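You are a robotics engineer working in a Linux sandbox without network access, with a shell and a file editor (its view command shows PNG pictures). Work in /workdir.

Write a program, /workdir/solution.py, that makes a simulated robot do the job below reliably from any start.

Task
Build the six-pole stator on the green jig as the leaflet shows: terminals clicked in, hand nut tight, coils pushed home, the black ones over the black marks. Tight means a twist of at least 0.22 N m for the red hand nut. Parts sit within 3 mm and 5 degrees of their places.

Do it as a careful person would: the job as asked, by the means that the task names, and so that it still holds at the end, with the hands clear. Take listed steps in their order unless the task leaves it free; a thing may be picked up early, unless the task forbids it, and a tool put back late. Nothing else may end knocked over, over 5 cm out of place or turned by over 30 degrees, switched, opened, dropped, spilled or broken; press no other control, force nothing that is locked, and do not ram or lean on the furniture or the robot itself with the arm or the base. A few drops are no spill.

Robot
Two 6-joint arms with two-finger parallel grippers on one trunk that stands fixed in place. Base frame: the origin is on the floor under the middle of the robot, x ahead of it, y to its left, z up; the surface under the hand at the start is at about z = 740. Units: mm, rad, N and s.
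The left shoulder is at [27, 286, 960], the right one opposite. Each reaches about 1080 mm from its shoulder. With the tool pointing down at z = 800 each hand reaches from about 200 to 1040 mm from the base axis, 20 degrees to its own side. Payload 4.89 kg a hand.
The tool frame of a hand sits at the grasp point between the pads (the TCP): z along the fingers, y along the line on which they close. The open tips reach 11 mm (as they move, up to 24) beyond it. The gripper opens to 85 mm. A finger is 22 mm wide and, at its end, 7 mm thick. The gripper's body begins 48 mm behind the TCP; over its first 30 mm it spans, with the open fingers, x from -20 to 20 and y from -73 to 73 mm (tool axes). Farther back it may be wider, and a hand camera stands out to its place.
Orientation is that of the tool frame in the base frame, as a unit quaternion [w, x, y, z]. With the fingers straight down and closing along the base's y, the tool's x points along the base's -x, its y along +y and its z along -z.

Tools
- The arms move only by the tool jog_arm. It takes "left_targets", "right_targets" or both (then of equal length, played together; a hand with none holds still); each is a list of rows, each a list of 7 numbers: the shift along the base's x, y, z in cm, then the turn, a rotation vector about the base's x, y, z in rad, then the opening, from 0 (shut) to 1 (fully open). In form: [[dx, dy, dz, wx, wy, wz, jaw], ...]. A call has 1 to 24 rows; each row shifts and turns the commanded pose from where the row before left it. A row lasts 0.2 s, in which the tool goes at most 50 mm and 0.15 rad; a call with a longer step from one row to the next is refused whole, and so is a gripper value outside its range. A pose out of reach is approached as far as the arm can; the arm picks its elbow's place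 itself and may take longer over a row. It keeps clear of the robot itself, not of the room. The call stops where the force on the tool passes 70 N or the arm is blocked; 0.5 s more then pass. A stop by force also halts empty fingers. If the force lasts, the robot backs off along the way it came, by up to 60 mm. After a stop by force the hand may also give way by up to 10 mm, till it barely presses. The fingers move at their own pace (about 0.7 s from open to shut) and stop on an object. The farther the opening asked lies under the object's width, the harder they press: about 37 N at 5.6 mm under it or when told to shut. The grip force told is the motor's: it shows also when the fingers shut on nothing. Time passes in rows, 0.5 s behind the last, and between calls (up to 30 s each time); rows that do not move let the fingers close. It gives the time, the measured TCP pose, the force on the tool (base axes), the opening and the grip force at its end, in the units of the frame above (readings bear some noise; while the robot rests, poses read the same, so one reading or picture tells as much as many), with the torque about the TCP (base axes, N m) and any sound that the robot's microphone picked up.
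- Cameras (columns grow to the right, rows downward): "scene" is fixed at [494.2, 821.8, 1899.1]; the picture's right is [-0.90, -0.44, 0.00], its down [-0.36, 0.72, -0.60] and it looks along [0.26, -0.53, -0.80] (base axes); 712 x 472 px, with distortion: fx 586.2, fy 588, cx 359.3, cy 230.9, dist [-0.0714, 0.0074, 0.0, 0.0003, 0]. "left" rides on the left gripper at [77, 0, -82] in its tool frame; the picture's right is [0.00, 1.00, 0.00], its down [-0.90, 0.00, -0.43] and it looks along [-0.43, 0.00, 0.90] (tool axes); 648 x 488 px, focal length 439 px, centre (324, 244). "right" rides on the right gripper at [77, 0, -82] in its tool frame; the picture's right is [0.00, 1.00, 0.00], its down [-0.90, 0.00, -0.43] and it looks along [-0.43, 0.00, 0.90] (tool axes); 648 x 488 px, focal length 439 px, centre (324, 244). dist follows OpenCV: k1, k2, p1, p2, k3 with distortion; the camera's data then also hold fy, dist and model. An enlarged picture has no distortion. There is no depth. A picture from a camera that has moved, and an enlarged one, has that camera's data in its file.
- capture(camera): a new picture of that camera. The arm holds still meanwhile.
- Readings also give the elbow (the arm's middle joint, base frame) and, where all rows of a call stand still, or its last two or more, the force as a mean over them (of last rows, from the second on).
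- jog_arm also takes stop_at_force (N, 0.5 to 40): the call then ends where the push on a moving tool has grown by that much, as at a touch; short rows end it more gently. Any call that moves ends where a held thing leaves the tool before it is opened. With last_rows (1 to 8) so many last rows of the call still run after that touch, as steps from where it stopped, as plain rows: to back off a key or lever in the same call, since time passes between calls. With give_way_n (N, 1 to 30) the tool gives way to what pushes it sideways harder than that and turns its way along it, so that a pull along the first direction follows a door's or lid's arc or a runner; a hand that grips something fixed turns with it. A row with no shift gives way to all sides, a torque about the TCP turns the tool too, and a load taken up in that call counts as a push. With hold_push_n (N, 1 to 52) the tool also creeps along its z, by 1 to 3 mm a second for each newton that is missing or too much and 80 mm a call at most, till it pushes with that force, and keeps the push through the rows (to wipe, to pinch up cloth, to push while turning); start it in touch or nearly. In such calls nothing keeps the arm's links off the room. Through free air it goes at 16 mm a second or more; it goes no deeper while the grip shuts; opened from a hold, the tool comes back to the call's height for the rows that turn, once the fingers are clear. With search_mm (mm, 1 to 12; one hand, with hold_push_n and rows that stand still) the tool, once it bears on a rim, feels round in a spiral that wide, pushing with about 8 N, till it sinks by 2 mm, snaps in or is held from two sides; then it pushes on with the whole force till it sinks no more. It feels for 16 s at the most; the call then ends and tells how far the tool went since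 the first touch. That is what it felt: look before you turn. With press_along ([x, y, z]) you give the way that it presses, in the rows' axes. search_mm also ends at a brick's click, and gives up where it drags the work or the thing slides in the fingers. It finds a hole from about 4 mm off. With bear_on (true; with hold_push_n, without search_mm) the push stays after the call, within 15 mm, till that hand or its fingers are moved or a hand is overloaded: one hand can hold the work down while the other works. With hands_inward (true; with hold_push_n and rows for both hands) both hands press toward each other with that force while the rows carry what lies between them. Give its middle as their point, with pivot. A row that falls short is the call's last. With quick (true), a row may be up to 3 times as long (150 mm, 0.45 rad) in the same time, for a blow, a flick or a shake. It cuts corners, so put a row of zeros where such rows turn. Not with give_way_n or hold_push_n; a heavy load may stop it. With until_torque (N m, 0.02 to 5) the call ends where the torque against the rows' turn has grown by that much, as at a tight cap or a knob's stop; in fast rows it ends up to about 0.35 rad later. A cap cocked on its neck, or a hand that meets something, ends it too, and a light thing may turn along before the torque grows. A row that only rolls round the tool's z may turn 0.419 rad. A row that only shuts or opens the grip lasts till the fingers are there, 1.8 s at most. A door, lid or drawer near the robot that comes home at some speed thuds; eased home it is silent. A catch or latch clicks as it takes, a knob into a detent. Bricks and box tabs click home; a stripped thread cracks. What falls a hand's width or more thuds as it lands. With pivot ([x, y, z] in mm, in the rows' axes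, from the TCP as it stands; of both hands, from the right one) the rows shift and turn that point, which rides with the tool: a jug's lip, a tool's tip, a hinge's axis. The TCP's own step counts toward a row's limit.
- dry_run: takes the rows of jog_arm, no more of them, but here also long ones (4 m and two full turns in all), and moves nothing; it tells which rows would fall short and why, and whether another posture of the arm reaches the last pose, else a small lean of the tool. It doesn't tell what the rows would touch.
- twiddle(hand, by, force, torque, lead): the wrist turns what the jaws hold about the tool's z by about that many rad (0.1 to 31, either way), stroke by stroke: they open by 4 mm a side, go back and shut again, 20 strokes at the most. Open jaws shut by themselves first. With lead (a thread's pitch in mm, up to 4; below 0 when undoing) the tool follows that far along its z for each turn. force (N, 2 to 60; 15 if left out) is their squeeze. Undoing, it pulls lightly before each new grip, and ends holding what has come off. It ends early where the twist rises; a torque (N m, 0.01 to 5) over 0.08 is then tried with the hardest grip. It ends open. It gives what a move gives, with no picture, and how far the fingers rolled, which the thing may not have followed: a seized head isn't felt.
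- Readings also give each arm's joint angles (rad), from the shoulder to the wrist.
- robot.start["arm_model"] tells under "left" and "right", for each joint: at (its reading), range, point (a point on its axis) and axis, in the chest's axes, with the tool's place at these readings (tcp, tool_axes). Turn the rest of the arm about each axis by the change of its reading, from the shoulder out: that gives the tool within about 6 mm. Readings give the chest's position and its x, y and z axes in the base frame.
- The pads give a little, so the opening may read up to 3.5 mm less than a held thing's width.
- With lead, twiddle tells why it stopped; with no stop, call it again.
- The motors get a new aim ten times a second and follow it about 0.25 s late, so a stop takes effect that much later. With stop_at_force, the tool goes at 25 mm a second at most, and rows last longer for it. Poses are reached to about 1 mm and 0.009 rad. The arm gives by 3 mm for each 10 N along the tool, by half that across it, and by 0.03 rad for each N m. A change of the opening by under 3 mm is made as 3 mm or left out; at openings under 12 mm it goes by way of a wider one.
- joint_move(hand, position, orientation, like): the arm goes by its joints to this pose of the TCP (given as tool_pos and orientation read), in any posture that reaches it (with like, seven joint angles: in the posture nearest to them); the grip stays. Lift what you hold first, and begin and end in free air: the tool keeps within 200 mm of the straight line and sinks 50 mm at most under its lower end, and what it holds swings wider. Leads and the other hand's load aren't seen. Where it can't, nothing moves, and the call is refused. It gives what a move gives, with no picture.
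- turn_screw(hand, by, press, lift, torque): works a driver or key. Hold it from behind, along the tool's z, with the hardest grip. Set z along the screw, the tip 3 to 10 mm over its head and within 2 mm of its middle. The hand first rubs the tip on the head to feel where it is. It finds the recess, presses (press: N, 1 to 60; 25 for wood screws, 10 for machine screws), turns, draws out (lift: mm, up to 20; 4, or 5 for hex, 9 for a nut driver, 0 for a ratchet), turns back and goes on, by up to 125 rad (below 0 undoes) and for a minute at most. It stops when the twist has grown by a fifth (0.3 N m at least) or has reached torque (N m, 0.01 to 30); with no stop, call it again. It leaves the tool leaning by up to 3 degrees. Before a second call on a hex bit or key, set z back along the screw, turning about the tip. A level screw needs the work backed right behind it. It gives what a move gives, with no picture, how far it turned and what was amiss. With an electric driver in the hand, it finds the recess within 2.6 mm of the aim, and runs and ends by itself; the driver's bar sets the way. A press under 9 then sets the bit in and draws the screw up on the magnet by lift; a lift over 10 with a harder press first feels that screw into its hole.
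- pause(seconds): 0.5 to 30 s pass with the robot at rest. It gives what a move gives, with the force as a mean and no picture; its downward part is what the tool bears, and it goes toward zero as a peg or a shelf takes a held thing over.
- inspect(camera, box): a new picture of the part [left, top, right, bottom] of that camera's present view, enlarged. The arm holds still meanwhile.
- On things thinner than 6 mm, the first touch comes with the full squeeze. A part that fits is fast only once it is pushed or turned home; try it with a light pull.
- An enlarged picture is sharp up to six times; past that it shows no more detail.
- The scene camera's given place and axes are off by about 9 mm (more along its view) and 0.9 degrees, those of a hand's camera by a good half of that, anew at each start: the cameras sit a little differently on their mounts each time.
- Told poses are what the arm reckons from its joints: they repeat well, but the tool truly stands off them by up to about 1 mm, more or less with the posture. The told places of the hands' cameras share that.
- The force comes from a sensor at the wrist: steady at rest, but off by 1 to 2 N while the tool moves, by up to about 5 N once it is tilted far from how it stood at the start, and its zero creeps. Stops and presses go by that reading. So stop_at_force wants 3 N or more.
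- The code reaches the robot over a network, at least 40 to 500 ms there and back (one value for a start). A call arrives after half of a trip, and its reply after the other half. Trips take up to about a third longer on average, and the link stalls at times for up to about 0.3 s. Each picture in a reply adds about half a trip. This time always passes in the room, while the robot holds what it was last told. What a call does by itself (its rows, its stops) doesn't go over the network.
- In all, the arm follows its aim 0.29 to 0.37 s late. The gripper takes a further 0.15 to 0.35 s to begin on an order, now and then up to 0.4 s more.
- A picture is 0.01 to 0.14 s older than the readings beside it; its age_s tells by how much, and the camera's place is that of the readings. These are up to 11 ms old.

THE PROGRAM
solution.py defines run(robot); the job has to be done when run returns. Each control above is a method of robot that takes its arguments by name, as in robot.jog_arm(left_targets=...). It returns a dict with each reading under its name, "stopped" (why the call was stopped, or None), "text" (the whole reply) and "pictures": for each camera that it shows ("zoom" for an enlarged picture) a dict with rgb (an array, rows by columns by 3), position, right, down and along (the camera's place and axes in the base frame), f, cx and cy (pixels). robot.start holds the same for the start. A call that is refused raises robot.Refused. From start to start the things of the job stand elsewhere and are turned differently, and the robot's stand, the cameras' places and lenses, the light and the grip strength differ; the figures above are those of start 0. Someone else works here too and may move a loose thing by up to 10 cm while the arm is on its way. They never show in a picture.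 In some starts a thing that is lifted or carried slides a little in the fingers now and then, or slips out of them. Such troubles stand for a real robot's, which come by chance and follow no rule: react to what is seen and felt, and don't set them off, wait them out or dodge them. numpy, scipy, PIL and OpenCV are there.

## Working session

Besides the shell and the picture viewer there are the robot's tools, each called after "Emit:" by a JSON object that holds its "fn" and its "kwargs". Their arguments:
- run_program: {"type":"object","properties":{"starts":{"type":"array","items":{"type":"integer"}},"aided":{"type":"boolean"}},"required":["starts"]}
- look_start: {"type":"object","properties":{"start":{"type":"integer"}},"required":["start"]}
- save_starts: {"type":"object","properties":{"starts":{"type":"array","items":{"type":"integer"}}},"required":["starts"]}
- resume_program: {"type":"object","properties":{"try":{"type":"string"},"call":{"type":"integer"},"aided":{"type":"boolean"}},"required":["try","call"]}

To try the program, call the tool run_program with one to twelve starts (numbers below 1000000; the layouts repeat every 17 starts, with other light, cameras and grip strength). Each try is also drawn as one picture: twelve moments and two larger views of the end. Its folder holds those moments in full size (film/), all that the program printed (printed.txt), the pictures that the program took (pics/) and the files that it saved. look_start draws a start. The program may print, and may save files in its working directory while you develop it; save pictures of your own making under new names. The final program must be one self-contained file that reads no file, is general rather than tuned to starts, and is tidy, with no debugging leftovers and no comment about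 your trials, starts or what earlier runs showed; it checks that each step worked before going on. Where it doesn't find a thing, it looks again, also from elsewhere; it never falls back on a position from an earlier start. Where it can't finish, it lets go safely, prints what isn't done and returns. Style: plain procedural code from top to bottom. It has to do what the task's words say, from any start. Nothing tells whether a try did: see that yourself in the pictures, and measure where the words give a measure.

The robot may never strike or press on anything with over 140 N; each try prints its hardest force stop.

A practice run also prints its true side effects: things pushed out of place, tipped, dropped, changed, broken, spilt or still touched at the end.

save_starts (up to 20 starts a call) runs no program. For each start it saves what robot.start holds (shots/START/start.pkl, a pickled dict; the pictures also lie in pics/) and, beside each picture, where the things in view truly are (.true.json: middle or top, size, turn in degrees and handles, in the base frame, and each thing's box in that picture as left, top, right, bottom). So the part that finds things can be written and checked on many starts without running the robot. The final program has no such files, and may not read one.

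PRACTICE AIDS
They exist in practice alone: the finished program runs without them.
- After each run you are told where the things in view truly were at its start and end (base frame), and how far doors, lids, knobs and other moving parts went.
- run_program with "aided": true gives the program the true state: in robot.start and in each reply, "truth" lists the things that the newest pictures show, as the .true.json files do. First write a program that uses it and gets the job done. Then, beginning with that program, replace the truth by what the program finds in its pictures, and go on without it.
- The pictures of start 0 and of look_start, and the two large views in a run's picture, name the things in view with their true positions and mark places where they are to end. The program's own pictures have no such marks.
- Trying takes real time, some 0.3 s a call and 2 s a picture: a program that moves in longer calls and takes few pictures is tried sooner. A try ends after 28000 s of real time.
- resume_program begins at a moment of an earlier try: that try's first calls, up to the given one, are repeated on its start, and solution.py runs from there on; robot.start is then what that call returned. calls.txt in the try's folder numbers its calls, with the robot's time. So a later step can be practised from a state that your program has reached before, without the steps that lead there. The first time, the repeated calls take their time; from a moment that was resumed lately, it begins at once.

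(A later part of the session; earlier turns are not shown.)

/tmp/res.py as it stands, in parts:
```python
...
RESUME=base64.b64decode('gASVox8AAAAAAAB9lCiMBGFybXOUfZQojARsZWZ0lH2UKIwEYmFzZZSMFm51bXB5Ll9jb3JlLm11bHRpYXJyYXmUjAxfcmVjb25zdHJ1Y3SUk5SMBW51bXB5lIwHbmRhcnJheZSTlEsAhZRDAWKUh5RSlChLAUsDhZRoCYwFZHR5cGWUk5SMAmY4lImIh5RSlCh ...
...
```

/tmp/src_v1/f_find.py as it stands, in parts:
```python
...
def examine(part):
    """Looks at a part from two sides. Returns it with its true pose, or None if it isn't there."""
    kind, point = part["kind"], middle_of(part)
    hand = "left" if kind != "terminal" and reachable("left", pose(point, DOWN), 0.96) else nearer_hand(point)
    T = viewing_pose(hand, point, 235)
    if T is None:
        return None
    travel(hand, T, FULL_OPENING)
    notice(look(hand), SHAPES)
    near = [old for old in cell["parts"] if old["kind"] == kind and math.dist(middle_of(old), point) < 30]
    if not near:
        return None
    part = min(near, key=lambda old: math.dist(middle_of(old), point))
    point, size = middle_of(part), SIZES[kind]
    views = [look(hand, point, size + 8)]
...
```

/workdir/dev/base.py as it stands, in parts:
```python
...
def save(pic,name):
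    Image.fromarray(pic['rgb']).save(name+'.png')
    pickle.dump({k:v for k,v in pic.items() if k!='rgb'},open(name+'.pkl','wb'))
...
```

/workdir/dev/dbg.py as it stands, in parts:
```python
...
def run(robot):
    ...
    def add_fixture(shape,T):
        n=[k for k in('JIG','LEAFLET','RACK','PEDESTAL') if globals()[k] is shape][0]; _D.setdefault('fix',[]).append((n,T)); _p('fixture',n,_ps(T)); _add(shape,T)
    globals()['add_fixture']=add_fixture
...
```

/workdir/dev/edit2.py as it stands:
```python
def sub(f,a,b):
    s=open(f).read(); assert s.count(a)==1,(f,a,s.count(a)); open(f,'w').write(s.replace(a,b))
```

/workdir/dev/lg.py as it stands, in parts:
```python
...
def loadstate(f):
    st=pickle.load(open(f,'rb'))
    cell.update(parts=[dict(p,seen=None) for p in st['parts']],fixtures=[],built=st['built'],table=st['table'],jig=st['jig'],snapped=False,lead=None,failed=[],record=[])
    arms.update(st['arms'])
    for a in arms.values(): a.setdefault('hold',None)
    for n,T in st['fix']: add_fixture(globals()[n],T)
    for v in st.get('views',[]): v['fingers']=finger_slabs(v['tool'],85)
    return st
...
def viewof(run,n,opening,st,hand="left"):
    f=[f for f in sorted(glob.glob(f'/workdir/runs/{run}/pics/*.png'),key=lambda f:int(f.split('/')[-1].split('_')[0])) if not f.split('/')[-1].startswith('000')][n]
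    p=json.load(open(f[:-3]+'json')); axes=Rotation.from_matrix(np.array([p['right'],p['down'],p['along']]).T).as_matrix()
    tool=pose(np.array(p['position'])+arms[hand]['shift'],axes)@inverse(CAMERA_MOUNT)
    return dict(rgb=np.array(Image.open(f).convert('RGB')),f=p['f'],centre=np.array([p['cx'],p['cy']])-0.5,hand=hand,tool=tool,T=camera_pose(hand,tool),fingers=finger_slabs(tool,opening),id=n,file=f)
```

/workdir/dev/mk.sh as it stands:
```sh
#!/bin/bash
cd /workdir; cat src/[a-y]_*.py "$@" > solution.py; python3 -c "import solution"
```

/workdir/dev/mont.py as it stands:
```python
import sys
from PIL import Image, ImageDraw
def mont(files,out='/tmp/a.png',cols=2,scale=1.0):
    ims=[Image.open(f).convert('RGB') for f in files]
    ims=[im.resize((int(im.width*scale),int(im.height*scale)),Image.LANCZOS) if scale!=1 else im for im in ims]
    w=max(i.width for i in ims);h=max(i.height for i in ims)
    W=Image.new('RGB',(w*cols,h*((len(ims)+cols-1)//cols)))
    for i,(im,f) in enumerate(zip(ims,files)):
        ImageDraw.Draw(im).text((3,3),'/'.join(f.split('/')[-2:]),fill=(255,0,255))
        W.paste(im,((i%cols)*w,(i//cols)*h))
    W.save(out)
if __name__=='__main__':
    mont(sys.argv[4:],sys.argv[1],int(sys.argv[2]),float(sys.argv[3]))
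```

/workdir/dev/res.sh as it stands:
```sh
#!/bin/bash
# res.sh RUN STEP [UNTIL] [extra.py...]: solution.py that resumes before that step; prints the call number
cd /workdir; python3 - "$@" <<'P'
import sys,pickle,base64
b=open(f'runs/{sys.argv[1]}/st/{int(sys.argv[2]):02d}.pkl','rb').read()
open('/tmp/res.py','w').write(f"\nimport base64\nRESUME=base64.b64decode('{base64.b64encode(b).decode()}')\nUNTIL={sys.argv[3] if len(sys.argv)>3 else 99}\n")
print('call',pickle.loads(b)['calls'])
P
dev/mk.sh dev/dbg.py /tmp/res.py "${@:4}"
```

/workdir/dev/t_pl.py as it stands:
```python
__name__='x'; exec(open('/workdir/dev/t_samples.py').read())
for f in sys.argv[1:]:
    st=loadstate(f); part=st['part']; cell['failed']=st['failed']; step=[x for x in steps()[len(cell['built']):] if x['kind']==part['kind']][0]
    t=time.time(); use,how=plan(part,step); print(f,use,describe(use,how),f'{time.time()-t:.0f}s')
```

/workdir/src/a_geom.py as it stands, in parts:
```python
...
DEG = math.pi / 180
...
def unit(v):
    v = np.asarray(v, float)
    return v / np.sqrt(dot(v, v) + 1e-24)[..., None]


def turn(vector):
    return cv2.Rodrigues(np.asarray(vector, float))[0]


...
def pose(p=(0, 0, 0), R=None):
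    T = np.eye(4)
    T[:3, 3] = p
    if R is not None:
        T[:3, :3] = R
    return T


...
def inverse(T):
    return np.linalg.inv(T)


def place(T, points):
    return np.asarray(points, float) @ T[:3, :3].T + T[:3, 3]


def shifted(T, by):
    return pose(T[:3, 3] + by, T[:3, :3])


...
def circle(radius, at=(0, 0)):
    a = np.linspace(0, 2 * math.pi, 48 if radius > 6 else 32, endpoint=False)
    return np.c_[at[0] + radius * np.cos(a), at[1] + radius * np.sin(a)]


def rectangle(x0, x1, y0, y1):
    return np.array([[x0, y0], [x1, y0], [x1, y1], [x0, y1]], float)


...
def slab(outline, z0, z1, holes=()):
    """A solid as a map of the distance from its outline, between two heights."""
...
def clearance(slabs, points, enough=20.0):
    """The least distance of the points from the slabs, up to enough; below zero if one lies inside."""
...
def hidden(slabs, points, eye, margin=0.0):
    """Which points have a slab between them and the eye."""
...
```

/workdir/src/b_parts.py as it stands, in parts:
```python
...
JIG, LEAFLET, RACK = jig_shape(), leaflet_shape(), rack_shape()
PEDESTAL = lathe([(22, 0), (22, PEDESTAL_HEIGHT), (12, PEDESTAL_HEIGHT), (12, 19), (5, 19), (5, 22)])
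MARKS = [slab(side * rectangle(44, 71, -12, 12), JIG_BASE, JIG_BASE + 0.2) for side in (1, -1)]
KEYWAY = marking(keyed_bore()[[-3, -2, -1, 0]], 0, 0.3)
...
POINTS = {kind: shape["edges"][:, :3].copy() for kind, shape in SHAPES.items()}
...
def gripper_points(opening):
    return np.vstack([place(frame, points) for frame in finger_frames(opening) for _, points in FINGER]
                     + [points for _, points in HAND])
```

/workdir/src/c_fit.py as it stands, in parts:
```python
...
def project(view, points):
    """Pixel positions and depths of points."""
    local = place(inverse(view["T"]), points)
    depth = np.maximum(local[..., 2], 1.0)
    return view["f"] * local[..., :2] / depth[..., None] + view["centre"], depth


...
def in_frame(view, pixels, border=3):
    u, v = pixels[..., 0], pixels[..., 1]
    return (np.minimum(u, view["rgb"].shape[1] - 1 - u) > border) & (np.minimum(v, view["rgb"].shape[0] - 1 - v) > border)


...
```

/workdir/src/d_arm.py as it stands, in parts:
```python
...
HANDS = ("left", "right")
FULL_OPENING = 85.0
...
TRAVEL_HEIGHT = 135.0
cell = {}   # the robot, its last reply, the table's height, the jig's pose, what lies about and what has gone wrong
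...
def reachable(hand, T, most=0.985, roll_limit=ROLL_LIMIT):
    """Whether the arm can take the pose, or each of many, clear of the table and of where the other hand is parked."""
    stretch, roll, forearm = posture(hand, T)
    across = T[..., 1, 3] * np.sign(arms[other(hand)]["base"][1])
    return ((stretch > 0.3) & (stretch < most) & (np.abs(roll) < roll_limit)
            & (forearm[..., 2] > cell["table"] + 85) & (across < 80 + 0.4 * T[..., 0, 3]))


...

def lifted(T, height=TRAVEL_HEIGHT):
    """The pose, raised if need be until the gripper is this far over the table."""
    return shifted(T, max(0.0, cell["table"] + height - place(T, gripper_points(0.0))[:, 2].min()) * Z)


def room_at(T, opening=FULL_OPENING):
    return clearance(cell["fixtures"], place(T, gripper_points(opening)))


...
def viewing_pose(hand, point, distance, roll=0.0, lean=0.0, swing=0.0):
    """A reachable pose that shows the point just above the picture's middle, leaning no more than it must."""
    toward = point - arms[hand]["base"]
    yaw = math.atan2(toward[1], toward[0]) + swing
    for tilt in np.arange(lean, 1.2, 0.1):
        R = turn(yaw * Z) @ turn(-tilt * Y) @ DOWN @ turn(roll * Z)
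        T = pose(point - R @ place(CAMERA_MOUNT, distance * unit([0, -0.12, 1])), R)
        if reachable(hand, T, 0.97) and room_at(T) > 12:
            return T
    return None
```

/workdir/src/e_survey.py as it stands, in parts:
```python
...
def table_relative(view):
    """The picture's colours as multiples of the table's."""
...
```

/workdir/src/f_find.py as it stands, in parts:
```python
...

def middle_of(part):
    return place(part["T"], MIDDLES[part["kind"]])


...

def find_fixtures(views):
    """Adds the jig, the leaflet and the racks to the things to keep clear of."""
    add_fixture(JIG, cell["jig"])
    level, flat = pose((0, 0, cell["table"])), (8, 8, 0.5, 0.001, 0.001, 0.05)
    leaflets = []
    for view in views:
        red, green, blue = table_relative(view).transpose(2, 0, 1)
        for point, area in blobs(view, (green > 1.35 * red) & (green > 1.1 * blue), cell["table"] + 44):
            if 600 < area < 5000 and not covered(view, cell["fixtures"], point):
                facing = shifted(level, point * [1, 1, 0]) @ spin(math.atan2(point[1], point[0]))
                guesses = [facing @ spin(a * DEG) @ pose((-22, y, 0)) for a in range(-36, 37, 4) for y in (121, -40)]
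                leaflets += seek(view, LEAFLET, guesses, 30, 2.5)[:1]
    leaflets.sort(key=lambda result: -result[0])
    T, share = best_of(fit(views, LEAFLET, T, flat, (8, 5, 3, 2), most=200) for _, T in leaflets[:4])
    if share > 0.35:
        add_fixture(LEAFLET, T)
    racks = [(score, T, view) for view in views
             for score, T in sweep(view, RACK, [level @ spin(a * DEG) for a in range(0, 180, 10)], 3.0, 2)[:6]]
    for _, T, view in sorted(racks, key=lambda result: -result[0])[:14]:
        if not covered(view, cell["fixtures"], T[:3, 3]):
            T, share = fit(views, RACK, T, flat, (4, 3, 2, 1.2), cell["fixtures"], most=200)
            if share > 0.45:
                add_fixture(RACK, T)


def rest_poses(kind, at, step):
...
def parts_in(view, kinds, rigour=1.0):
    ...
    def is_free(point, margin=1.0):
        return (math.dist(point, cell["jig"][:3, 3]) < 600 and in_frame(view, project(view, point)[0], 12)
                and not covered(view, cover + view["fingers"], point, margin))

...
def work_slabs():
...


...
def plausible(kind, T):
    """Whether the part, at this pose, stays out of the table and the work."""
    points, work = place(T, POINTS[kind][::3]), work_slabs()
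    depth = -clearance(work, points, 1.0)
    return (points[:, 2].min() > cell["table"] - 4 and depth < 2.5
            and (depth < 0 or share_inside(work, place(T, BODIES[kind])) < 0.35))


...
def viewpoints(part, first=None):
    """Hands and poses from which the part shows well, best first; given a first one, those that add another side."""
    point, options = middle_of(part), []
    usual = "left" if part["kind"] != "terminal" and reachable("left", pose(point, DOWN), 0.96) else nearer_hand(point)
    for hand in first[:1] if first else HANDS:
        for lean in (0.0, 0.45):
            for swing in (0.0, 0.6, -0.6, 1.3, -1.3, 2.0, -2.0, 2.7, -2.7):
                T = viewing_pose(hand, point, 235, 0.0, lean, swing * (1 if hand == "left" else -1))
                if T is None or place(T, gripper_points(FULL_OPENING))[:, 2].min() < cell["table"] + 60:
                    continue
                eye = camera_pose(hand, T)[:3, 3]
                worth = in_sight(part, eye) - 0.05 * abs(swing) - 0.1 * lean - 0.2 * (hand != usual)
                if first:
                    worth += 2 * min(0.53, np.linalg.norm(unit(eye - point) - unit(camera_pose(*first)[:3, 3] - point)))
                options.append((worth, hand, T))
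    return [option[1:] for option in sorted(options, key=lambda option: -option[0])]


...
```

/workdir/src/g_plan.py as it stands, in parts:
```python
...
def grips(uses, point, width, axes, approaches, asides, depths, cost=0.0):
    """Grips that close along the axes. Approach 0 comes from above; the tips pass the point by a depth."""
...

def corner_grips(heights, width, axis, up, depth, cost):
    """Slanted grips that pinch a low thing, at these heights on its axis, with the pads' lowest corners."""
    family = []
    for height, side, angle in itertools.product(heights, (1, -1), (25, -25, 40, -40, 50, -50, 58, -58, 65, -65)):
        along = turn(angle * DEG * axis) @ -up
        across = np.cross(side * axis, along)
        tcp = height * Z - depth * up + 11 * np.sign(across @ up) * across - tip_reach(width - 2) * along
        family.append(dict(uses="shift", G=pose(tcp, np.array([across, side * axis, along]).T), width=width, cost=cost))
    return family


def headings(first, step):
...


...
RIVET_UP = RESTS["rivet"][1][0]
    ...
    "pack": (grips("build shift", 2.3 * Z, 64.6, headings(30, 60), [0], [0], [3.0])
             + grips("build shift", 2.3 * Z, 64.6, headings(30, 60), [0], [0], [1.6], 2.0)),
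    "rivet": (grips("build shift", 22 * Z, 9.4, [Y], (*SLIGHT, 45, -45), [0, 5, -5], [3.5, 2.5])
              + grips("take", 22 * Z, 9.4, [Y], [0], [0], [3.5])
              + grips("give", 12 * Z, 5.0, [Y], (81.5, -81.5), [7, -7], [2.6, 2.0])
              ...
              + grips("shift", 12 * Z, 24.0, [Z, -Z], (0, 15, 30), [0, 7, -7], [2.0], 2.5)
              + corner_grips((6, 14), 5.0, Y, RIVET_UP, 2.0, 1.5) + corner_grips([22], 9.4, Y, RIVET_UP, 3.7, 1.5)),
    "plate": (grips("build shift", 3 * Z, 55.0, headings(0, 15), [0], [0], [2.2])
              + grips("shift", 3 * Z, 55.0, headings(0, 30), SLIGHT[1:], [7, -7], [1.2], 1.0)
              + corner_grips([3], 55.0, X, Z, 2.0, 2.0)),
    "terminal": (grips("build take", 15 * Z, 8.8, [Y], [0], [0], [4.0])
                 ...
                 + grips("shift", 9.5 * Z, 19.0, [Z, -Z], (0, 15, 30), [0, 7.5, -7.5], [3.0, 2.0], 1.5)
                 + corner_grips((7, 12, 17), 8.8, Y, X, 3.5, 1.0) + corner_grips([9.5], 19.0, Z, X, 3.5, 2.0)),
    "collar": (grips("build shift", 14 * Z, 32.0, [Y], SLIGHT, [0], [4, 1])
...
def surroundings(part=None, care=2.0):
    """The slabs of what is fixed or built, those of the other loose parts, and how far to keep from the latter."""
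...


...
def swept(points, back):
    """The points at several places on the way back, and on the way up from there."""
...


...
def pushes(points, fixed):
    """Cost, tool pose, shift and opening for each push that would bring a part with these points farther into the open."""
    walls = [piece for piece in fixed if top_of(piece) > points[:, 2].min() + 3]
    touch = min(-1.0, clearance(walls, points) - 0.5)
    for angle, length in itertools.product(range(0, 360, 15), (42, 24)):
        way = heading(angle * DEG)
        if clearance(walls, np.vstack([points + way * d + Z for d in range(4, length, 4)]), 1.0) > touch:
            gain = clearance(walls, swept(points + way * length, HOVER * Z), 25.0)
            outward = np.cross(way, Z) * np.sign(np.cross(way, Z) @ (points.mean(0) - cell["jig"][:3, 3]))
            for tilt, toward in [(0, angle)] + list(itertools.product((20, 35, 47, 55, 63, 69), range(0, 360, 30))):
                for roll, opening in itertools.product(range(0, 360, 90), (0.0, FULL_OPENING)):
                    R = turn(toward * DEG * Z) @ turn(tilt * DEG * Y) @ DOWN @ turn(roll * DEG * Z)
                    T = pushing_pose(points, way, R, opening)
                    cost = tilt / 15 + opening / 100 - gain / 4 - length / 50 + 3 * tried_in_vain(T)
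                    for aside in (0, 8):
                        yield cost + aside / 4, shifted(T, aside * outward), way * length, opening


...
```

```bash
cd /workdir; cat dev/t_samples.py | head -30; cat dev/edit2.py; cp -r src dev/old/v5b 2>/dev/null; python3 - <<'P'
exec(open('/workdir/dev/edit2.py').read())
sub('g_plan.py','''             + grips("build shift", 2.3 * Z, 64.6, headings(30, 60), [0], [0], [1.6], 2.0)),''','''             + grips("build shift", 2.3 * Z, 64.6, headings(30, 60), [0], [0], [1.6], 2.0)
             + [grip for axis in headings(30, 60)[:3] for grip in corner_grips([2.3], 64.6, axis, Z, 1.8, 2.5)]
             + grips("shift", 2.3 * Z, 12.0, headings(30, 60), [0], [42, -42], [1.8], -2.0)),''')
P
python3 dev/t_pl.py runs/023_start6/pl/0120.pkl runs/023_start15/pl/0131.pkl
```

```text
exec(open('/workdir/dev/lg.py').read())
np.set_printoptions(precision=1,suppress=True,linewidth=170)
def describe(use,how):
    if use in('build','shift'):
        h=how[0]; T=h['T']@h['grip']['G']
        return f"{h['hand']} w{h['grip']['width']} o{h['opening']} tilt{math.degrees(math.acos(min(1,-T[2,2]))):.0f} cost{h['cost']:.1f} back{h.get('back')}"
    if use=='nudge': return f"{how['hand']} o{how['opening']} tilt{math.degrees(math.acos(min(1,-how['T'][2,2]))):.0f} push {how['push']}"
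    return ''
if __name__=='__main__':
  for f in sorted(glob.glob('/workdir/dev/poses/*.pkl')):
    s,n=f[:-4].split('_')[-2:]
    if len(sys.argv)>1 and f'{s}:{n}' not in sys.argv[1:]: continue
    st=loadstate(f'/workdir/runs/014_start{s}/stray/d{n}.pkl'); kind=st['kind']; T=pickle.load(open(f,'rb'))
    T,rise=settled(kind,T); part=dict(kind=kind,T=T,rise=rise,share=1); rel=place(inverse(cell['jig']),middle_of(part))
    if math.hypot(*rel[:2])>125: continue
    step=[x for x in steps()[len(cell['built']):] if x['kind']==kind][0]
    t=time.time(); use,how=plan(part,step)
    print(f"{s}:{n} {kind} r{math.hypot(*rel[:2]):.0f} a{math.degrees(math.atan2(rel[1],rel[0]))%60:.0f} z{rel[2]:.0f} up{T[2,:3]} ->",use,describe(use,how),f'{time.time()-t:.0f}s',flush=True)
def sub(f,a,b):
    s=open(f).read(); assert s.count(a)==1,(f,a,s.count(a)); open(f,'w').write(s.replace(a,b))
runs/023_start6/pl/0120.pkl None  13s
runs/023_start15/pl/0131.pkl nudge left o85.0 tilt0 push [-12.  -20.8   0. ] 5sTraceback (most recent call last):
  File "<stdin>", line 2, in <module>
  File "<string>", line 2, in sub
FileNotFoundError: [Errno 2] No such file or directory: 'g_plan.py'
```

```bash
cd /workdir; python3 - <<'P'
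exec(open('/workdir/dev/edit2.py').read())
f='src/g_plan.py'
sub(f,'''def corner_grips(heights, width, axis, up, depth, cost):
    """Slanted grips that pinch a low thing, at these heights on its axis, with the pads' lowest corners."""
    family = []
    for height, side, angle in itertools.product(heights, (1, -1), (25, -25, 40, -40, 50, -50, 58, -58, 65, -65)):
        along = turn(angle * DEG * axis) @ -up
        across = np.cross(side * axis, along)
        tcp = height * Z - depth * up''','''def corner_grips(points, width, axis, up, depth, cost):
    """Slanted grips that pinch a low thing at these points with the pads' lowest corners."""
    family = []
    for point, side, angle in itertools.product(points, (1, -1), (10, -10, 25, -25, 40, -40, 50, -50, 58, -58, 65, -65)):
        along = turn(angle * DEG * axis) @ -up
        across = np.cross(side * axis, along)
        tcp = point - depth * up''')
sub(f,'corner_grips((6, 14), 5.0, Y, RIVET_UP, 2.0, 1.5) + corner_grips([22], 9.4','corner_grips([6 * Z, 14 * Z], 5.0, Y, RIVET_UP, 2.0, 1.5) + corner_grips([22 * Z], 9.4')
sub(f,'corner_grips([3], 55.0','corner_grips([3 * Z], 55.0')
sub(f,'corner_grips((7, 12, 17), 8.8, Y, X, 3.5, 1.0) + corner_grips([9.5], 19.0','corner_grips([7 * Z, 12 * Z, 17 * Z], 8.8, Y, X, 3.5, 1.0) + corner_grips([9.5 * Z], 19.0')
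sub(f,'''             + grips("build shift", 2.3 * Z, 64.6, headings(30, 60), [0], [0], [1.6], 2.0)),''','''             + grips("build shift", 2.3 * Z, 64.6, headings(30, 60), [0], [0], [1.6], 2.0)
             + [grip for pole in headings(0, 60)
                for grip in corner_grips([2.3 * Z + 42 * pole], 12.0, np.cross(Z, pole), Z, 2.5, 3.0)]),''')
P
python3 dev/t_pl.py runs/023_start6/pl/0120.pkl runs/023_start15/pl/0131.pkl
```

```text
runs/023_start6/pl/0120.pkl shift left w12.0 o25.0 tilt17 cost1.4 back[ 0.  0. 30.] 0s
runs/023_start15/pl/0131.pkl shift left w12.0 o25.0 tilt4 cost1.4 back[ 0.  0. 30.] 0s
```

```bash
cd /workdir; cat > dev/t_n2.py <<'P'
__name__='x'; exec(open('/workdir/dev/t_samples.py').read())
st=loadstate(sys.argv[1]); part=st['part']; cell['failed']=[]
J=inverse(cell['jig']); P=place(J,place(part['T'],[[0,0,0],[0,0,24]])); print('tip/head in jig',P,np.hypot(P[:,0],P[:,1]),np.degrees(np.arctan2(P[:,1],P[:,0])))
around=surroundings(part,0.0); pts=place(part["T"],POINTS[part["kind"]][::4])
opts=sorted(pushes(pts,around[0]),key=lambda o:o[0]); print(len(opts),sorted({(round(math.degrees(math.atan2(*(J[:3,:3]@o[2])[1::-1]))),round(np.linalg.norm(o[2]))) for o in opts}))
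res=[]
for c,T,push,opening in opts:
    if not any(reachable(h,np.array([T,shifted(T,push)])).all() for h in HANDS): continue
    body=place(T,gripper_points(opening))
    if body[:,2].min()<cell['table']: continue
    r0=clearance(around[0],body,3)
    if r0<-1: continue
    rs=[clearance(around[0],body+d*unit(push),3) for d in (6,12,18,24)]
    res.append((min(r0,rs[0],rs[1]),r0,rs,math.degrees(math.acos(-T[2,2])),opening,J[:3,:3]@push,min(clearance(around[0],swept(body,-45*T[:3,2]),3),3)))
for r in sorted(res,key=lambda r:-r[0])[:15]: print(np.round(r[:2],1),np.round(r[2],1),round(r[3]),r[4],r[5],round(r[6],1))
P
python3 dev/t_n2.py runs/023_start15/pl/0299.pkl;  python3 dev/t_n2.py runs/023_start15/pl/0279.pkl
```

```text
tip/head in jig [[-13.2  25.5 -26. ]
 [  5.9  39.5 -22.4]] [28.7 40. ] [117.4  81.4]
32704 [(-180, 24), (-180, 42), (-165, 24), (-165, 42), (-150, 24), (-150, 42), (15, 24), (15, 42), (30, 24), (30, 42), (45, 24), (45, 42), (60, 24), (60, 42), (75, 24), (75, 42), (90, 24), (90, 42), (105, 24), (105, 42), (120, 24), (120, 42), (135, 24), (135, 42), (150, 24), (150, 42), (165, 24), (165, 42)]
[2. 2.] [ 2.   2.  -0.3 -1.7] 20 85.0 [-40.6 -10.9   0. ] 3.0
[2. 2.] [ 2.   2.   1.9 -1. ] 35 85.0 [-40.6 -10.9   0. ] 3
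[2. 2.] [ 2.   2.  -2.4 -2.3] 0 85.0 [-36.4 -21.    0. ] 3
[2. 2.] [ 2.   2.  -2.4 -2.3] 0 85.0 [-20.8 -12.    0. ] 3
[2. 2.] [ 2.   2.  -0.7 -2.2] 20 85.0 [-36.4 -21.    0. ] 3
[2. 2.] [ 2.   2.   0.3 -2.1] 20 85.0 [-36.4 -21.    0. ] 3
[2. 2.] [ 2.   2.  -0.3 -1.7] 20 85.0 [-23.2  -6.2   0. ] 3.0
[2. 2.] [ 2.   2.  -0.7 -2.2] 20 85.0 [-20.8 -12.    0. ] 3
[2. 2.] [ 2.   2.   0.3 -2.1] 20 85.0 [-20.8 -12.    0. ] 3
[2. 2.] [ 2.   2.   1.1 -2.2] 35 85.0 [-36.4 -21.    0. ] 3
[2. 2.] [ 2.   2.  -2.2 -2.3] 35 85.0 [-36.4 -21.    0. ] 2.6
[2. 2.] [ 2.   2.   0.2 -2. ] 35 85.0 [-36.4 -21.    0. ] 3
[2. 2.] [ 2.   2.   1.9 -1. ] 35 85.0 [-23.2  -6.2   0. ] 3
[2. 2.] [ 2.   2.   1.1 -2.2] 35 85.0 [-20.8 -12.    0. ] 3
[2. 2.] [ 2.   2.  -2.2 -2.3] 35 85.0 [-20.8 -12.    0. ] 2.6
tip/head in jig [[-12.4  27.9 -26. ]
 [  7.   41.6 -22.4]] [30.5 42.2] [113.9  80.4]
35040 [(-180, 24), (-180, 42), (-165, 24), (-165, 42), (-150, 24), (-150, 42), (0, 24), (0, 42), (15, 24), (15, 42), (30, 24), (30, 42), (45, 24), (45, 42), (60, 24), (60, 42), (75, 24), (75, 42), (90, 24), (90, 42), (105, 24), (105, 42), (120, 24), (120, 42), (135, 24), (135, 42), (150, 24), (150, 42), (165, 24), (165, 42)]
[2. 2.] [ 2.   2.  -1.3 -1.7] 20 85.0 [-36.4 -21.    0. ] 3
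[2. 2.] [ 2.   2.   0.8 -1.6] 20 85.0 [-40.6 -10.9   0. ] 3
[2. 2.] [ 2.   2.  -1.3 -1.7] 20 85.0 [-20.8 -12.    0. ] 3
[2. 2.] [ 2.   2.  -0.5 -2.5] 35 85.0 [-36.4 -21.    0. ] 3
[2. 2.] [2.  2.  2.  0.2] 35 85.0 [-40.6 -10.9   0. ] 3
[2. 2.] [ 2.   2.  -0.5 -2.5] 35 85.0 [-20.8 -12.    0. ] 3
[2. 2.] [ 2.   2.  -0.7 -1.7] 20 85.0 [-36.4 -21.    0. ] 3
[2. 2.] [ 2.   2.   1.7 -1.9] 20 85.0 [-36.4 -21.    0. ] 3
[2. 2.] [ 2.   2.   1.8 -1.8] 20 85.0 [-36.4 -21.    0. ] 3
[2. 2.] [2.  2.  2.  0.5] 35 85.0 [-42.  -0.   0.] 2.6
[2. 2.] [ 2.   2.   0.8 -1.6] 20 85.0 [-23.2  -6.2   0. ] 3
[2. 2.] [ 2.   2.  -0.7 -1.7] 20 85.0 [-20.8 -12.    0. ] 3
[2. 2.] [ 2.   2.   1.7 -1.9] 20 85.0 [-20.8 -12.    0. ] 3
[2. 2.] [ 2.   2.   1.8 -1.8] 20 85.0 [-20.8 -12.    0. ] 3
[2. 2.] [ 2.   2.   2.  -0.7] 35 85.0 [-36.4 -21.    0. ] 3
```

```bash
cd /workdir; python3 - <<'P'
exec(open('/workdir/dev/edit2.py').read())
sub('src/g_plan.py','itertools.product(range(0, 360, 15), (42, 24))','itertools.product(range(0, 360, 15), (42, 24, 13))')
f='src/f_find.py'
sub(f,'''    """Whether the part, at this pose, stays out of the table and the work."""
    points, work = place(T, POINTS[kind][::3]), work_slabs()
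''','''    """Whether the part, at this pose, stays out of the table and the work; a terminal's pin may be stuck in them."""
    points, work = POINTS[kind][::3], work_slabs()
    points = place(T, points[points[:, 2] >= 5] if kind == "terminal" else points)
''')
sub(f,'''def find_fixtures(views):
    """Adds the jig, the leaflet and the racks to the things to keep clear of."""''','''def find_wall(views):
    """Adds the wall where, going ahead from the jig, the table's colour gives way to its dull green."""
    points = np.mgrid[150:600:5, -600:600:20, 0:1].reshape(3, -1).T + np.r_[cell["jig"][:2, 3], cell["table"]]
    votes = np.zeros(len(points))
    for view in views:
        pixels = project(view, points)[0]
        shown = in_frame(view, pixels) & ~hidden(cell["fixtures"] + view["fingers"], points, view["T"][:3, 3], 10)
        red, green, blue = table_relative(view)[tuple(pixels[shown].astype(int).T[::-1])].T
        votes[shown] += np.where((green > 1.08 * red) & (green < 0.75), 1, -1)
    behind = np.cumsum(votes[::-1])[::-1]
    if behind.max() > 50:
        add_fixture(WALL, pose(np.r_[points[behind.argmax(), 0], cell["jig"][1, 3], cell["table"]]))


def find_fixtures(views):
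    """Adds the jig, the leaflet, the racks and the wall to the things to keep clear of."""''')
sub(f,'''            if share > 0.45:
                add_fixture(RACK, T)
''','''            if share > 0.45:
                add_fixture(RACK, T)
    find_wall(views)
''')
sub('src/b_parts.py','''MARKS = [''','''WALL = dict(slabs=[slab(rectangle(0, 100, -700, 700), 0, 800)])
MARKS = [''')
sub('dev/dbg.py',"('JIG','LEAFLET','RACK','PEDESTAL')","('JIG','LEAFLET','RACK','PEDESTAL','WALL')")
P
cat > dev/t_wall2.py <<'P'
exec(open('/workdir/dev/lg.py').read())
import os
for s in range(17):
    d=sorted(glob.glob(f'/workdir/runs/0[12]*_start{s}'))
    d=[x for x in d if os.path.exists(x+'/st/00.pkl') and len(glob.glob(x+'/pics/*.png'))>40][-1]
    st=loadstate(d+'/st/00.pkl'); run=d.split('/')[-1]
    fs=[f for f in sorted(glob.glob(d+'/pics/*.png'),key=lambda f:int(f.split('/')[-1].split('_')[0])) if not f.split('/')[-1].startswith('000')]
    z=[i for i,f in enumerate(fs[:20]) if 'zoom' in f][-1]
    views=[viewof(run,n,85,st,'left' if 'left' in fs[n] else 'right') for n in range(z+1,z+9)]
    n=len(cell['fixtures']); t=time.time(); find_wall(views)
    print(s,[fs[n][-9:-4] for n in range(z+1,z+9)].count('_zoom'),(cell['fixtures'][-1]['middle'][0]-50-cell['jig'][0,3]).round() if len(cell['fixtures'])>n else None,f'{time.time()-t:.1f}s')
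P
python3 dev/t_wall2.py; python3 dev/t_pl.py runs/023_start15/pl/0299.pkl
```

```text
0 0 425.0 0.2s
1 0 425.0 0.2s
2 0 425.0 0.2s
3 0 425.0 0.2s
4 0 425.0 0.2s
5 0 430.0 0.2s
6 0 425.0 0.2s
7 0 425.0 0.2s
8 0 425.0 0.2s
9 0 425.0 0.2s
10 0 425.0 0.2s
11 0 425.0 0.2s
12 0 425.0 0.2s
13 0 425.0 0.2s
14 0 430.0 0.2s
15 0 430.0 0.2s
16 0 425.0 0.2s
runs/023_start15/pl/0299.pkl nudge left o85.0 tilt20 push [-6.5 11.3  0. ] 31s
```

```bash
cd /workdir; cat > /tmp/w.py <<'P'
exec(open('/workdir/dev/lg.py').read())
run='023_start1'; st=loadstate(f'/workdir/runs/{run}/st/09.pkl')
v=viewof(run,-1,85,st,'right'); im=v['rgb'].copy()
for dx,c in((400,(255,0,0)),(410,(0,255,255)),(425,(255,255,0))):
    for y in range(-800,-200,6):
        u,w=project(v,np.array([cell['jig'][0,3]+dx,y,cell['table']]))[0]; cv2.circle(im,(int(u),int(w)),0,c,-1)
Image.fromarray(im[220:420,60:400]).resize((1360,800),Image.BICUBIC).save('/tmp/a.png')
P
python3 /tmp/w.py
```

```text
(no output)
```

View /tmp/a.png

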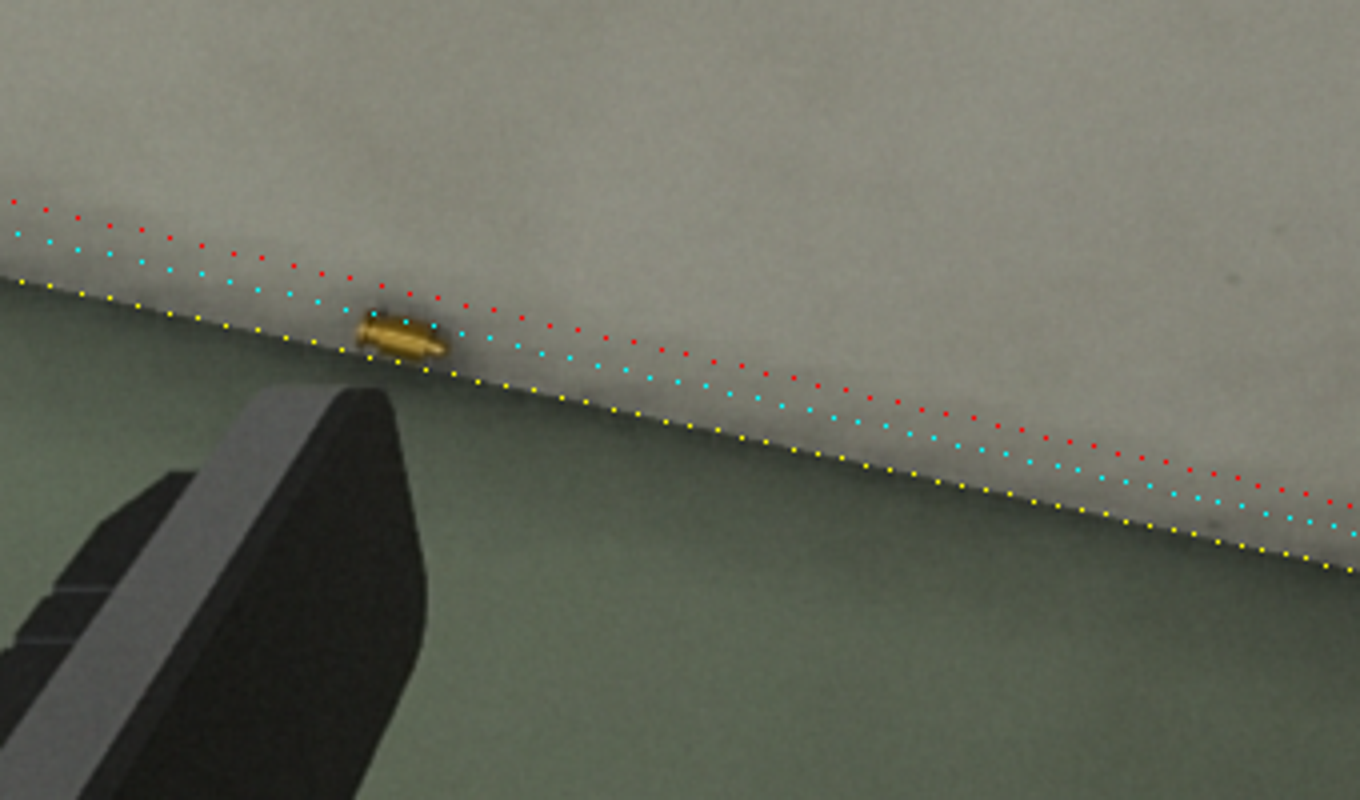

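```bash
cd /workdir; python3 - <<'P'
import json,glob,collections
seen=collections.defaultdict(list)
for f in glob.glob('shots/*/pics/*.true.json')+glob.glob('start0/pics/*.true.json'):
    d=json.load(open(f)); L=d if isinstance(d,list) else d.get('things',d)
    for t in L: seen[t['name']].append((f.split('/')[1],t))
for n,v in seen.items(): print(n,len(v),{k:x for k,x in v[0][1].items() if k not in('name','box')}, v[0][0])
P
python3 dev/mont.py /tmp/a.png 2 1.2 runs/023_start1/pics/{670_left,673_right}.png start0/pics/000_scene.png runs/023_start1/pics/000_scene.png
```

```text
lamination pack 153 {'centre': [640.0, 185.0, 756.0], 'size': [106.0, 96.0, 5.0], 'yaw': -78.0, 'tilt': 0, 'foot_top_z': [754.0, 759.0]} 3
copper rivet 153 {'centre': [778.0, -20.0, 752.0], 'size': [9.0, 9.0, 24.0], 'yaw': 142.0, 'tilt': 0, 'foot_top_z': [740.0, 764.0]} 3
copper coil 204 {'centre': [651.0, -273.0, 754.0], 'size': [20.0, 27.0, 29.0], 'yaw': 6.0, 'tilt': 0, 'foot_top_z': [740.0, 769.0]} 3
black coil 102 {'centre': [593.0, -251.0, 754.0], 'size': [20.0, 27.0, 29.0], 'yaw': 35.0, 'tilt': 0, 'foot_top_z': [740.0, 769.0]} 3
terminal plate 51 {'centre': [705.0, -360.0, 757.0], 'size': [55.0, 55.0, 6.0], 'yaw': -75.0, 'tilt': 0, 'foot_top_z': [754.0, 760.0]} 3
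clamp collar 51 {'centre': [897.0, -319.0, 750.0], 'size': [32.0, 32.0, 20.0], 'yaw': 134.0, 'tilt': 0, 'foot_top_z': [740.0, 760.0]} 3
brass terminal 102 {'centre': [470.0, -178.0, 744.0], 'size': [9.0, 9.0, 19.0], 'yaw': 72.0, 'tilt': 90, 'foot_top_z': [740.0, 749.0]} 3
```

View /tmp/a.png

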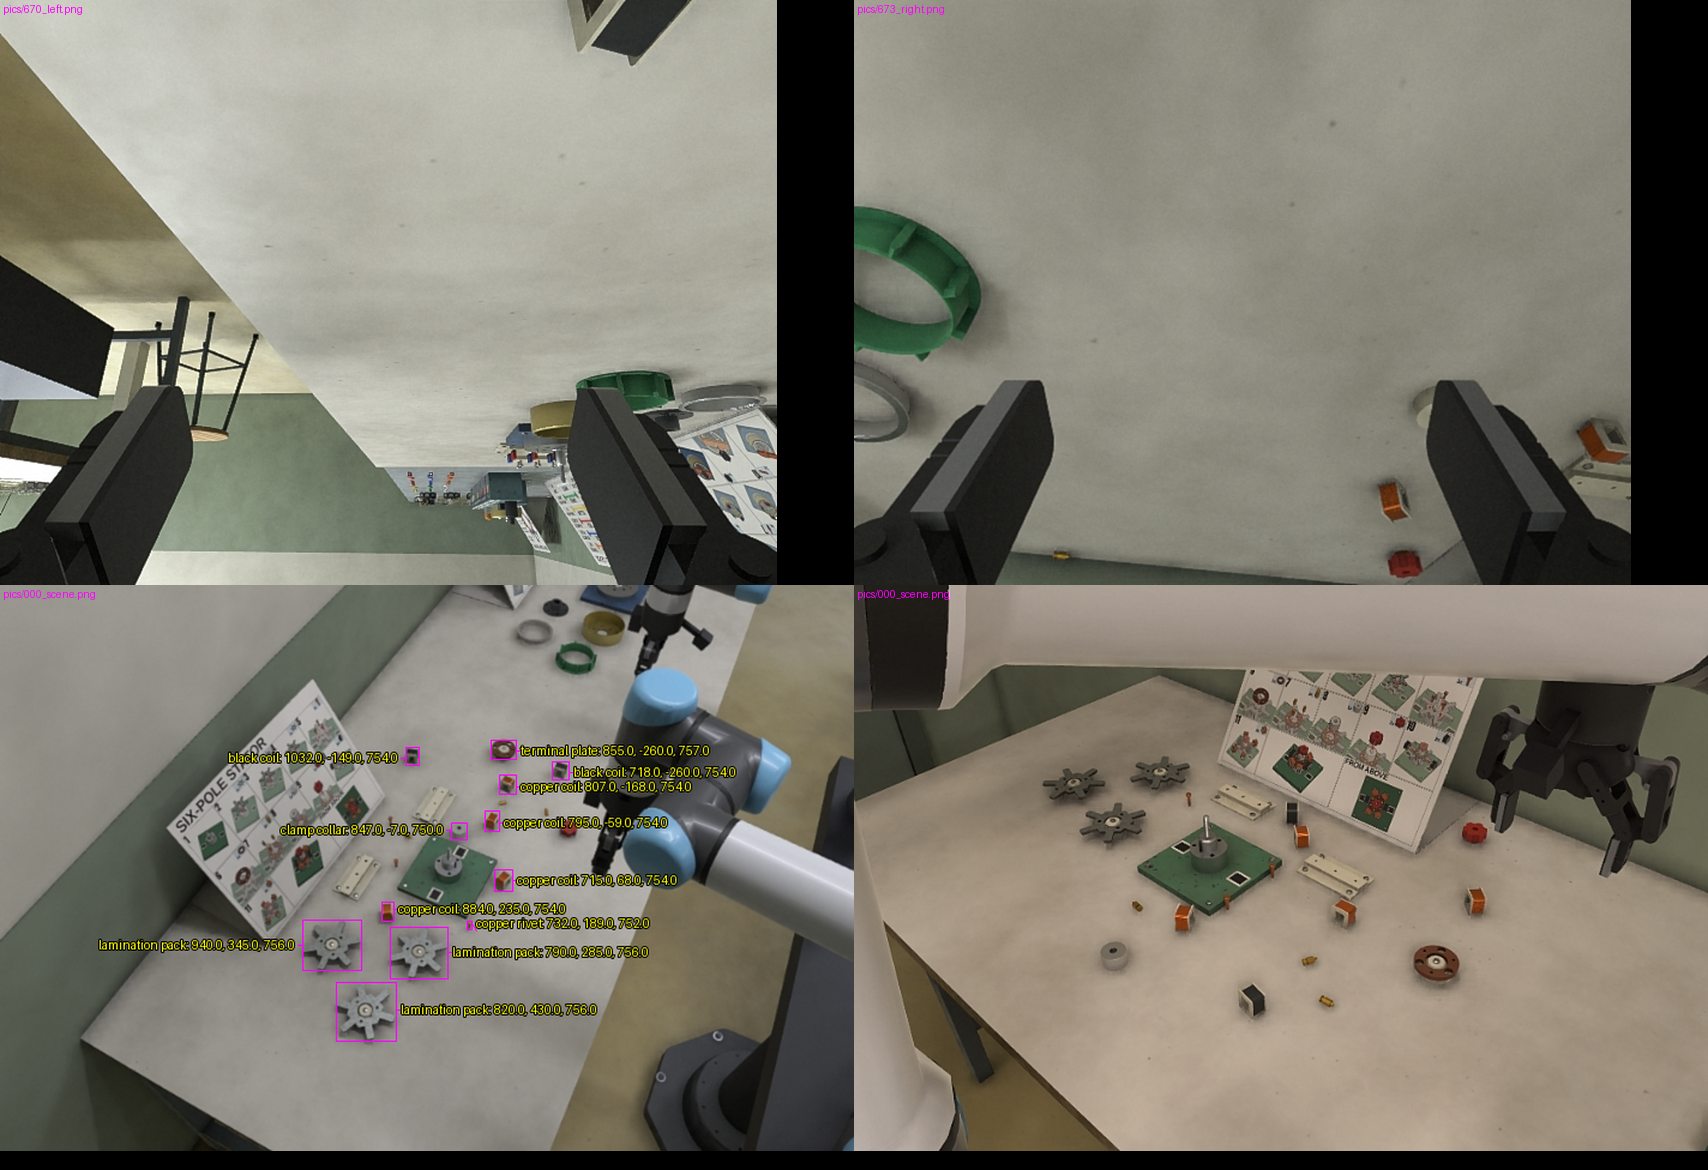

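```bash
cd /workdir; cat runs/023_start1/pics/670_left.json; python3 - <<'P'
exec(open('/workdir/dev/edit2.py').read())
sub('src/f_find.py','''(math.dist(point, cell["jig"][:3, 3]) < 600 and in_frame''','''(abs(point[1] - cell["jig"][1, 3]) < WORKPLACE and in_frame''')
sub('src/f_find.py','''def middle_of(part):''','''WORKPLACE = 670.0   # how far to either side of the jig this job's things are looked for


def middle_of(part):''')
sub('src/f_find.py','''                if T is None or place(T, gripper_points(FULL_OPENING))[:, 2].min() < cell["table"] + 60:
''','''                if T is None:
''')
sub('src/d_arm.py','''        if reachable(hand, T, 0.97) and room_at(T) > 12:''','''        if reachable(hand, T, 0.97) and room_at(T) > 12 and height_of(T) > 60:''')
sub('src/d_arm.py','''def lifted(T, height=TRAVEL_HEIGHT):
    """The pose, raised if need be until the gripper is this far over the table."""
    return shifted(T, max(0.0, cell["table"] + height - place(T, gripper_points(0.0))[:, 2].min()) * Z)
''','''def height_of(T):
    """How far the shut gripper is over the table at this pose."""
    return place(T, gripper_points(0.0))[:, 2].min() - cell["table"]


def lifted(T, height=TRAVEL_HEIGHT):
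    return shifted(T, max(0.0, height - height_of(T)) * Z)
''')
P
grep -n "height_of(T) > 60" src/d_arm.py; python3 - <<'P'
exec(open('/workdir/dev/lg.py').read())
st=loadstate('/workdir/runs/023_start1/st/09.pkl')
p=cell['jig'][:3,3]*[1,1,0]+[-150,0,cell['table']]
for lean in (0,0.45,0.7,1.0):
    T=viewing_pose('left',p,235,0,lean,0); print(lean,None if T is None else (height_of(T),place(T,gripper_points(85.))[:,2].min()-cell['table']))
P
```

```text
{"position": [439.7, -127.3, 897.4], "right": [0.9973, -0.0731, -0.0002], "down": [-0.0298, -0.4092, 0.9119], "along": [-0.0667, -0.9095, -0.4103], "f": 438.7, "cx": 324.0, "cy": 244.0, "age_s": 0.015}203:        if reachable(hand, T, 0.97) and room_at(T) > 12 and height_of(T) > 60:
0 (np.float64(116.6635207397934), np.float64(129.61553082581827))
0.45 (np.float64(101.00265046818959), np.float64(112.66525041979332))
0.7 (np.float64(83.23573735991374), np.float64(93.14198108383971))
1.0 None
```

```bash
cd /workdir; cat > dev/addwall.py <<'P'

_st=_pk.loads(RESUME)
if not any(n=='WALL' for n,_ in _st['fix']):
    _st['fix'].append(('WALL',pose((_st['jig'][0,3]+425,_st['jig'][1,3],_st['table'])))); RESUME=_pk.dumps(_st)
P
dev/res.sh 023_start6 2 3 dev/addwall.py; python3 -c "import ast;ast.parse(open('/workdir/solution.py').read())"
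```

```text
call 138
```

Emit:
{"fn": "resume_program", "kwargs": {"try": "023_start6", "call": 138, "aided": true}}

```text
start 6: the program ran to its end; ended at 494 s after 45 calls; force stops 0; side effects: none; picture: runs/024_start6/film.png
truly, at the start (base frame, mm): lamination pack middle [740.0, 185.0, 756.0], turned -78.0 degrees; lamination pack middle [770.0, 330.0, 756.0], turned -110.0 degrees; lamination pack middle [890.0, 245.0, 756.0], turned -82.0 degrees; copper rivet middle [702.0, -211.0, 752.0], turned 39.0 degrees; copper rivet middle [844.0, 106.0, 752.0], turned 48.0 degrees; copper rivet middle [932.0, 163.0, 752.0], turned -130.0 degrees; copper coil middle [877.0, -349.0, 754.0], turned -117.0 degrees; copper coil middle [977.0, -246.0, 754.0], turned 74.0 degrees; black coil middle [695.0, -335.0, 754.0], turned -147.0 degrees; copper coil middle [568.0, 61.0, 754.0], turned 139.0 degrees; copper coil middle [915.0, -9.0, 754.0], turned -173.0 degrees; black coil middle [904.0, -71.0, 754.0], turned 100.0 degrees; terminal plate middle [805.0, -360.0, 757.0], turned -75.0 degrees; clamp collar middle [788.0, -129.0, 750.0], turned -78.0 degrees; brass terminal middle [984.0, -332.0, 744.0], turned -172.0 degrees; brass terminal middle [877.0, 4.0, 744.0], turned 64.0 degrees
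truly, at the end (base frame, mm): lamination pack middle [770.0, 0.0, 787.0], turned -90.0 degrees; lamination pack middle [770.0, -1.0, 782.0], turned -92.0 degrees; lamination pack middle [770.0, 0.0, 791.0], turned 90.0 degrees; copper rivet middle [702.0, -211.0, 752.0], turned 39.0 degrees; copper coil middle [877.0, -349.0, 754.0], turned -117.0 degrees; copper coil middle [977.0, -246.0, 754.0], turned 74.0 degrees; black coil middle [695.0, -335.0, 754.0], turned -147.0 degrees; copper coil middle [910.0, -10.0, 754.0], turned -165.0 degrees; black coil middle [904.0, -71.0, 754.0], turned 100.0 degrees; terminal plate middle [805.0, -360.0, 757.0], turned -75.0 degrees; clamp collar middle [788.0, -129.0, 750.0], turned -78.0 degrees; brass terminal middle [984.0, -332.0, 744.0], turned -172.0 degrees; brass terminal middle [877.0, 4.0, 744.0], turned 64.0 degrees; red hand nut middle [1044.0, -322.0, 750.0], turned 172.0 degrees
The stator is built.
```

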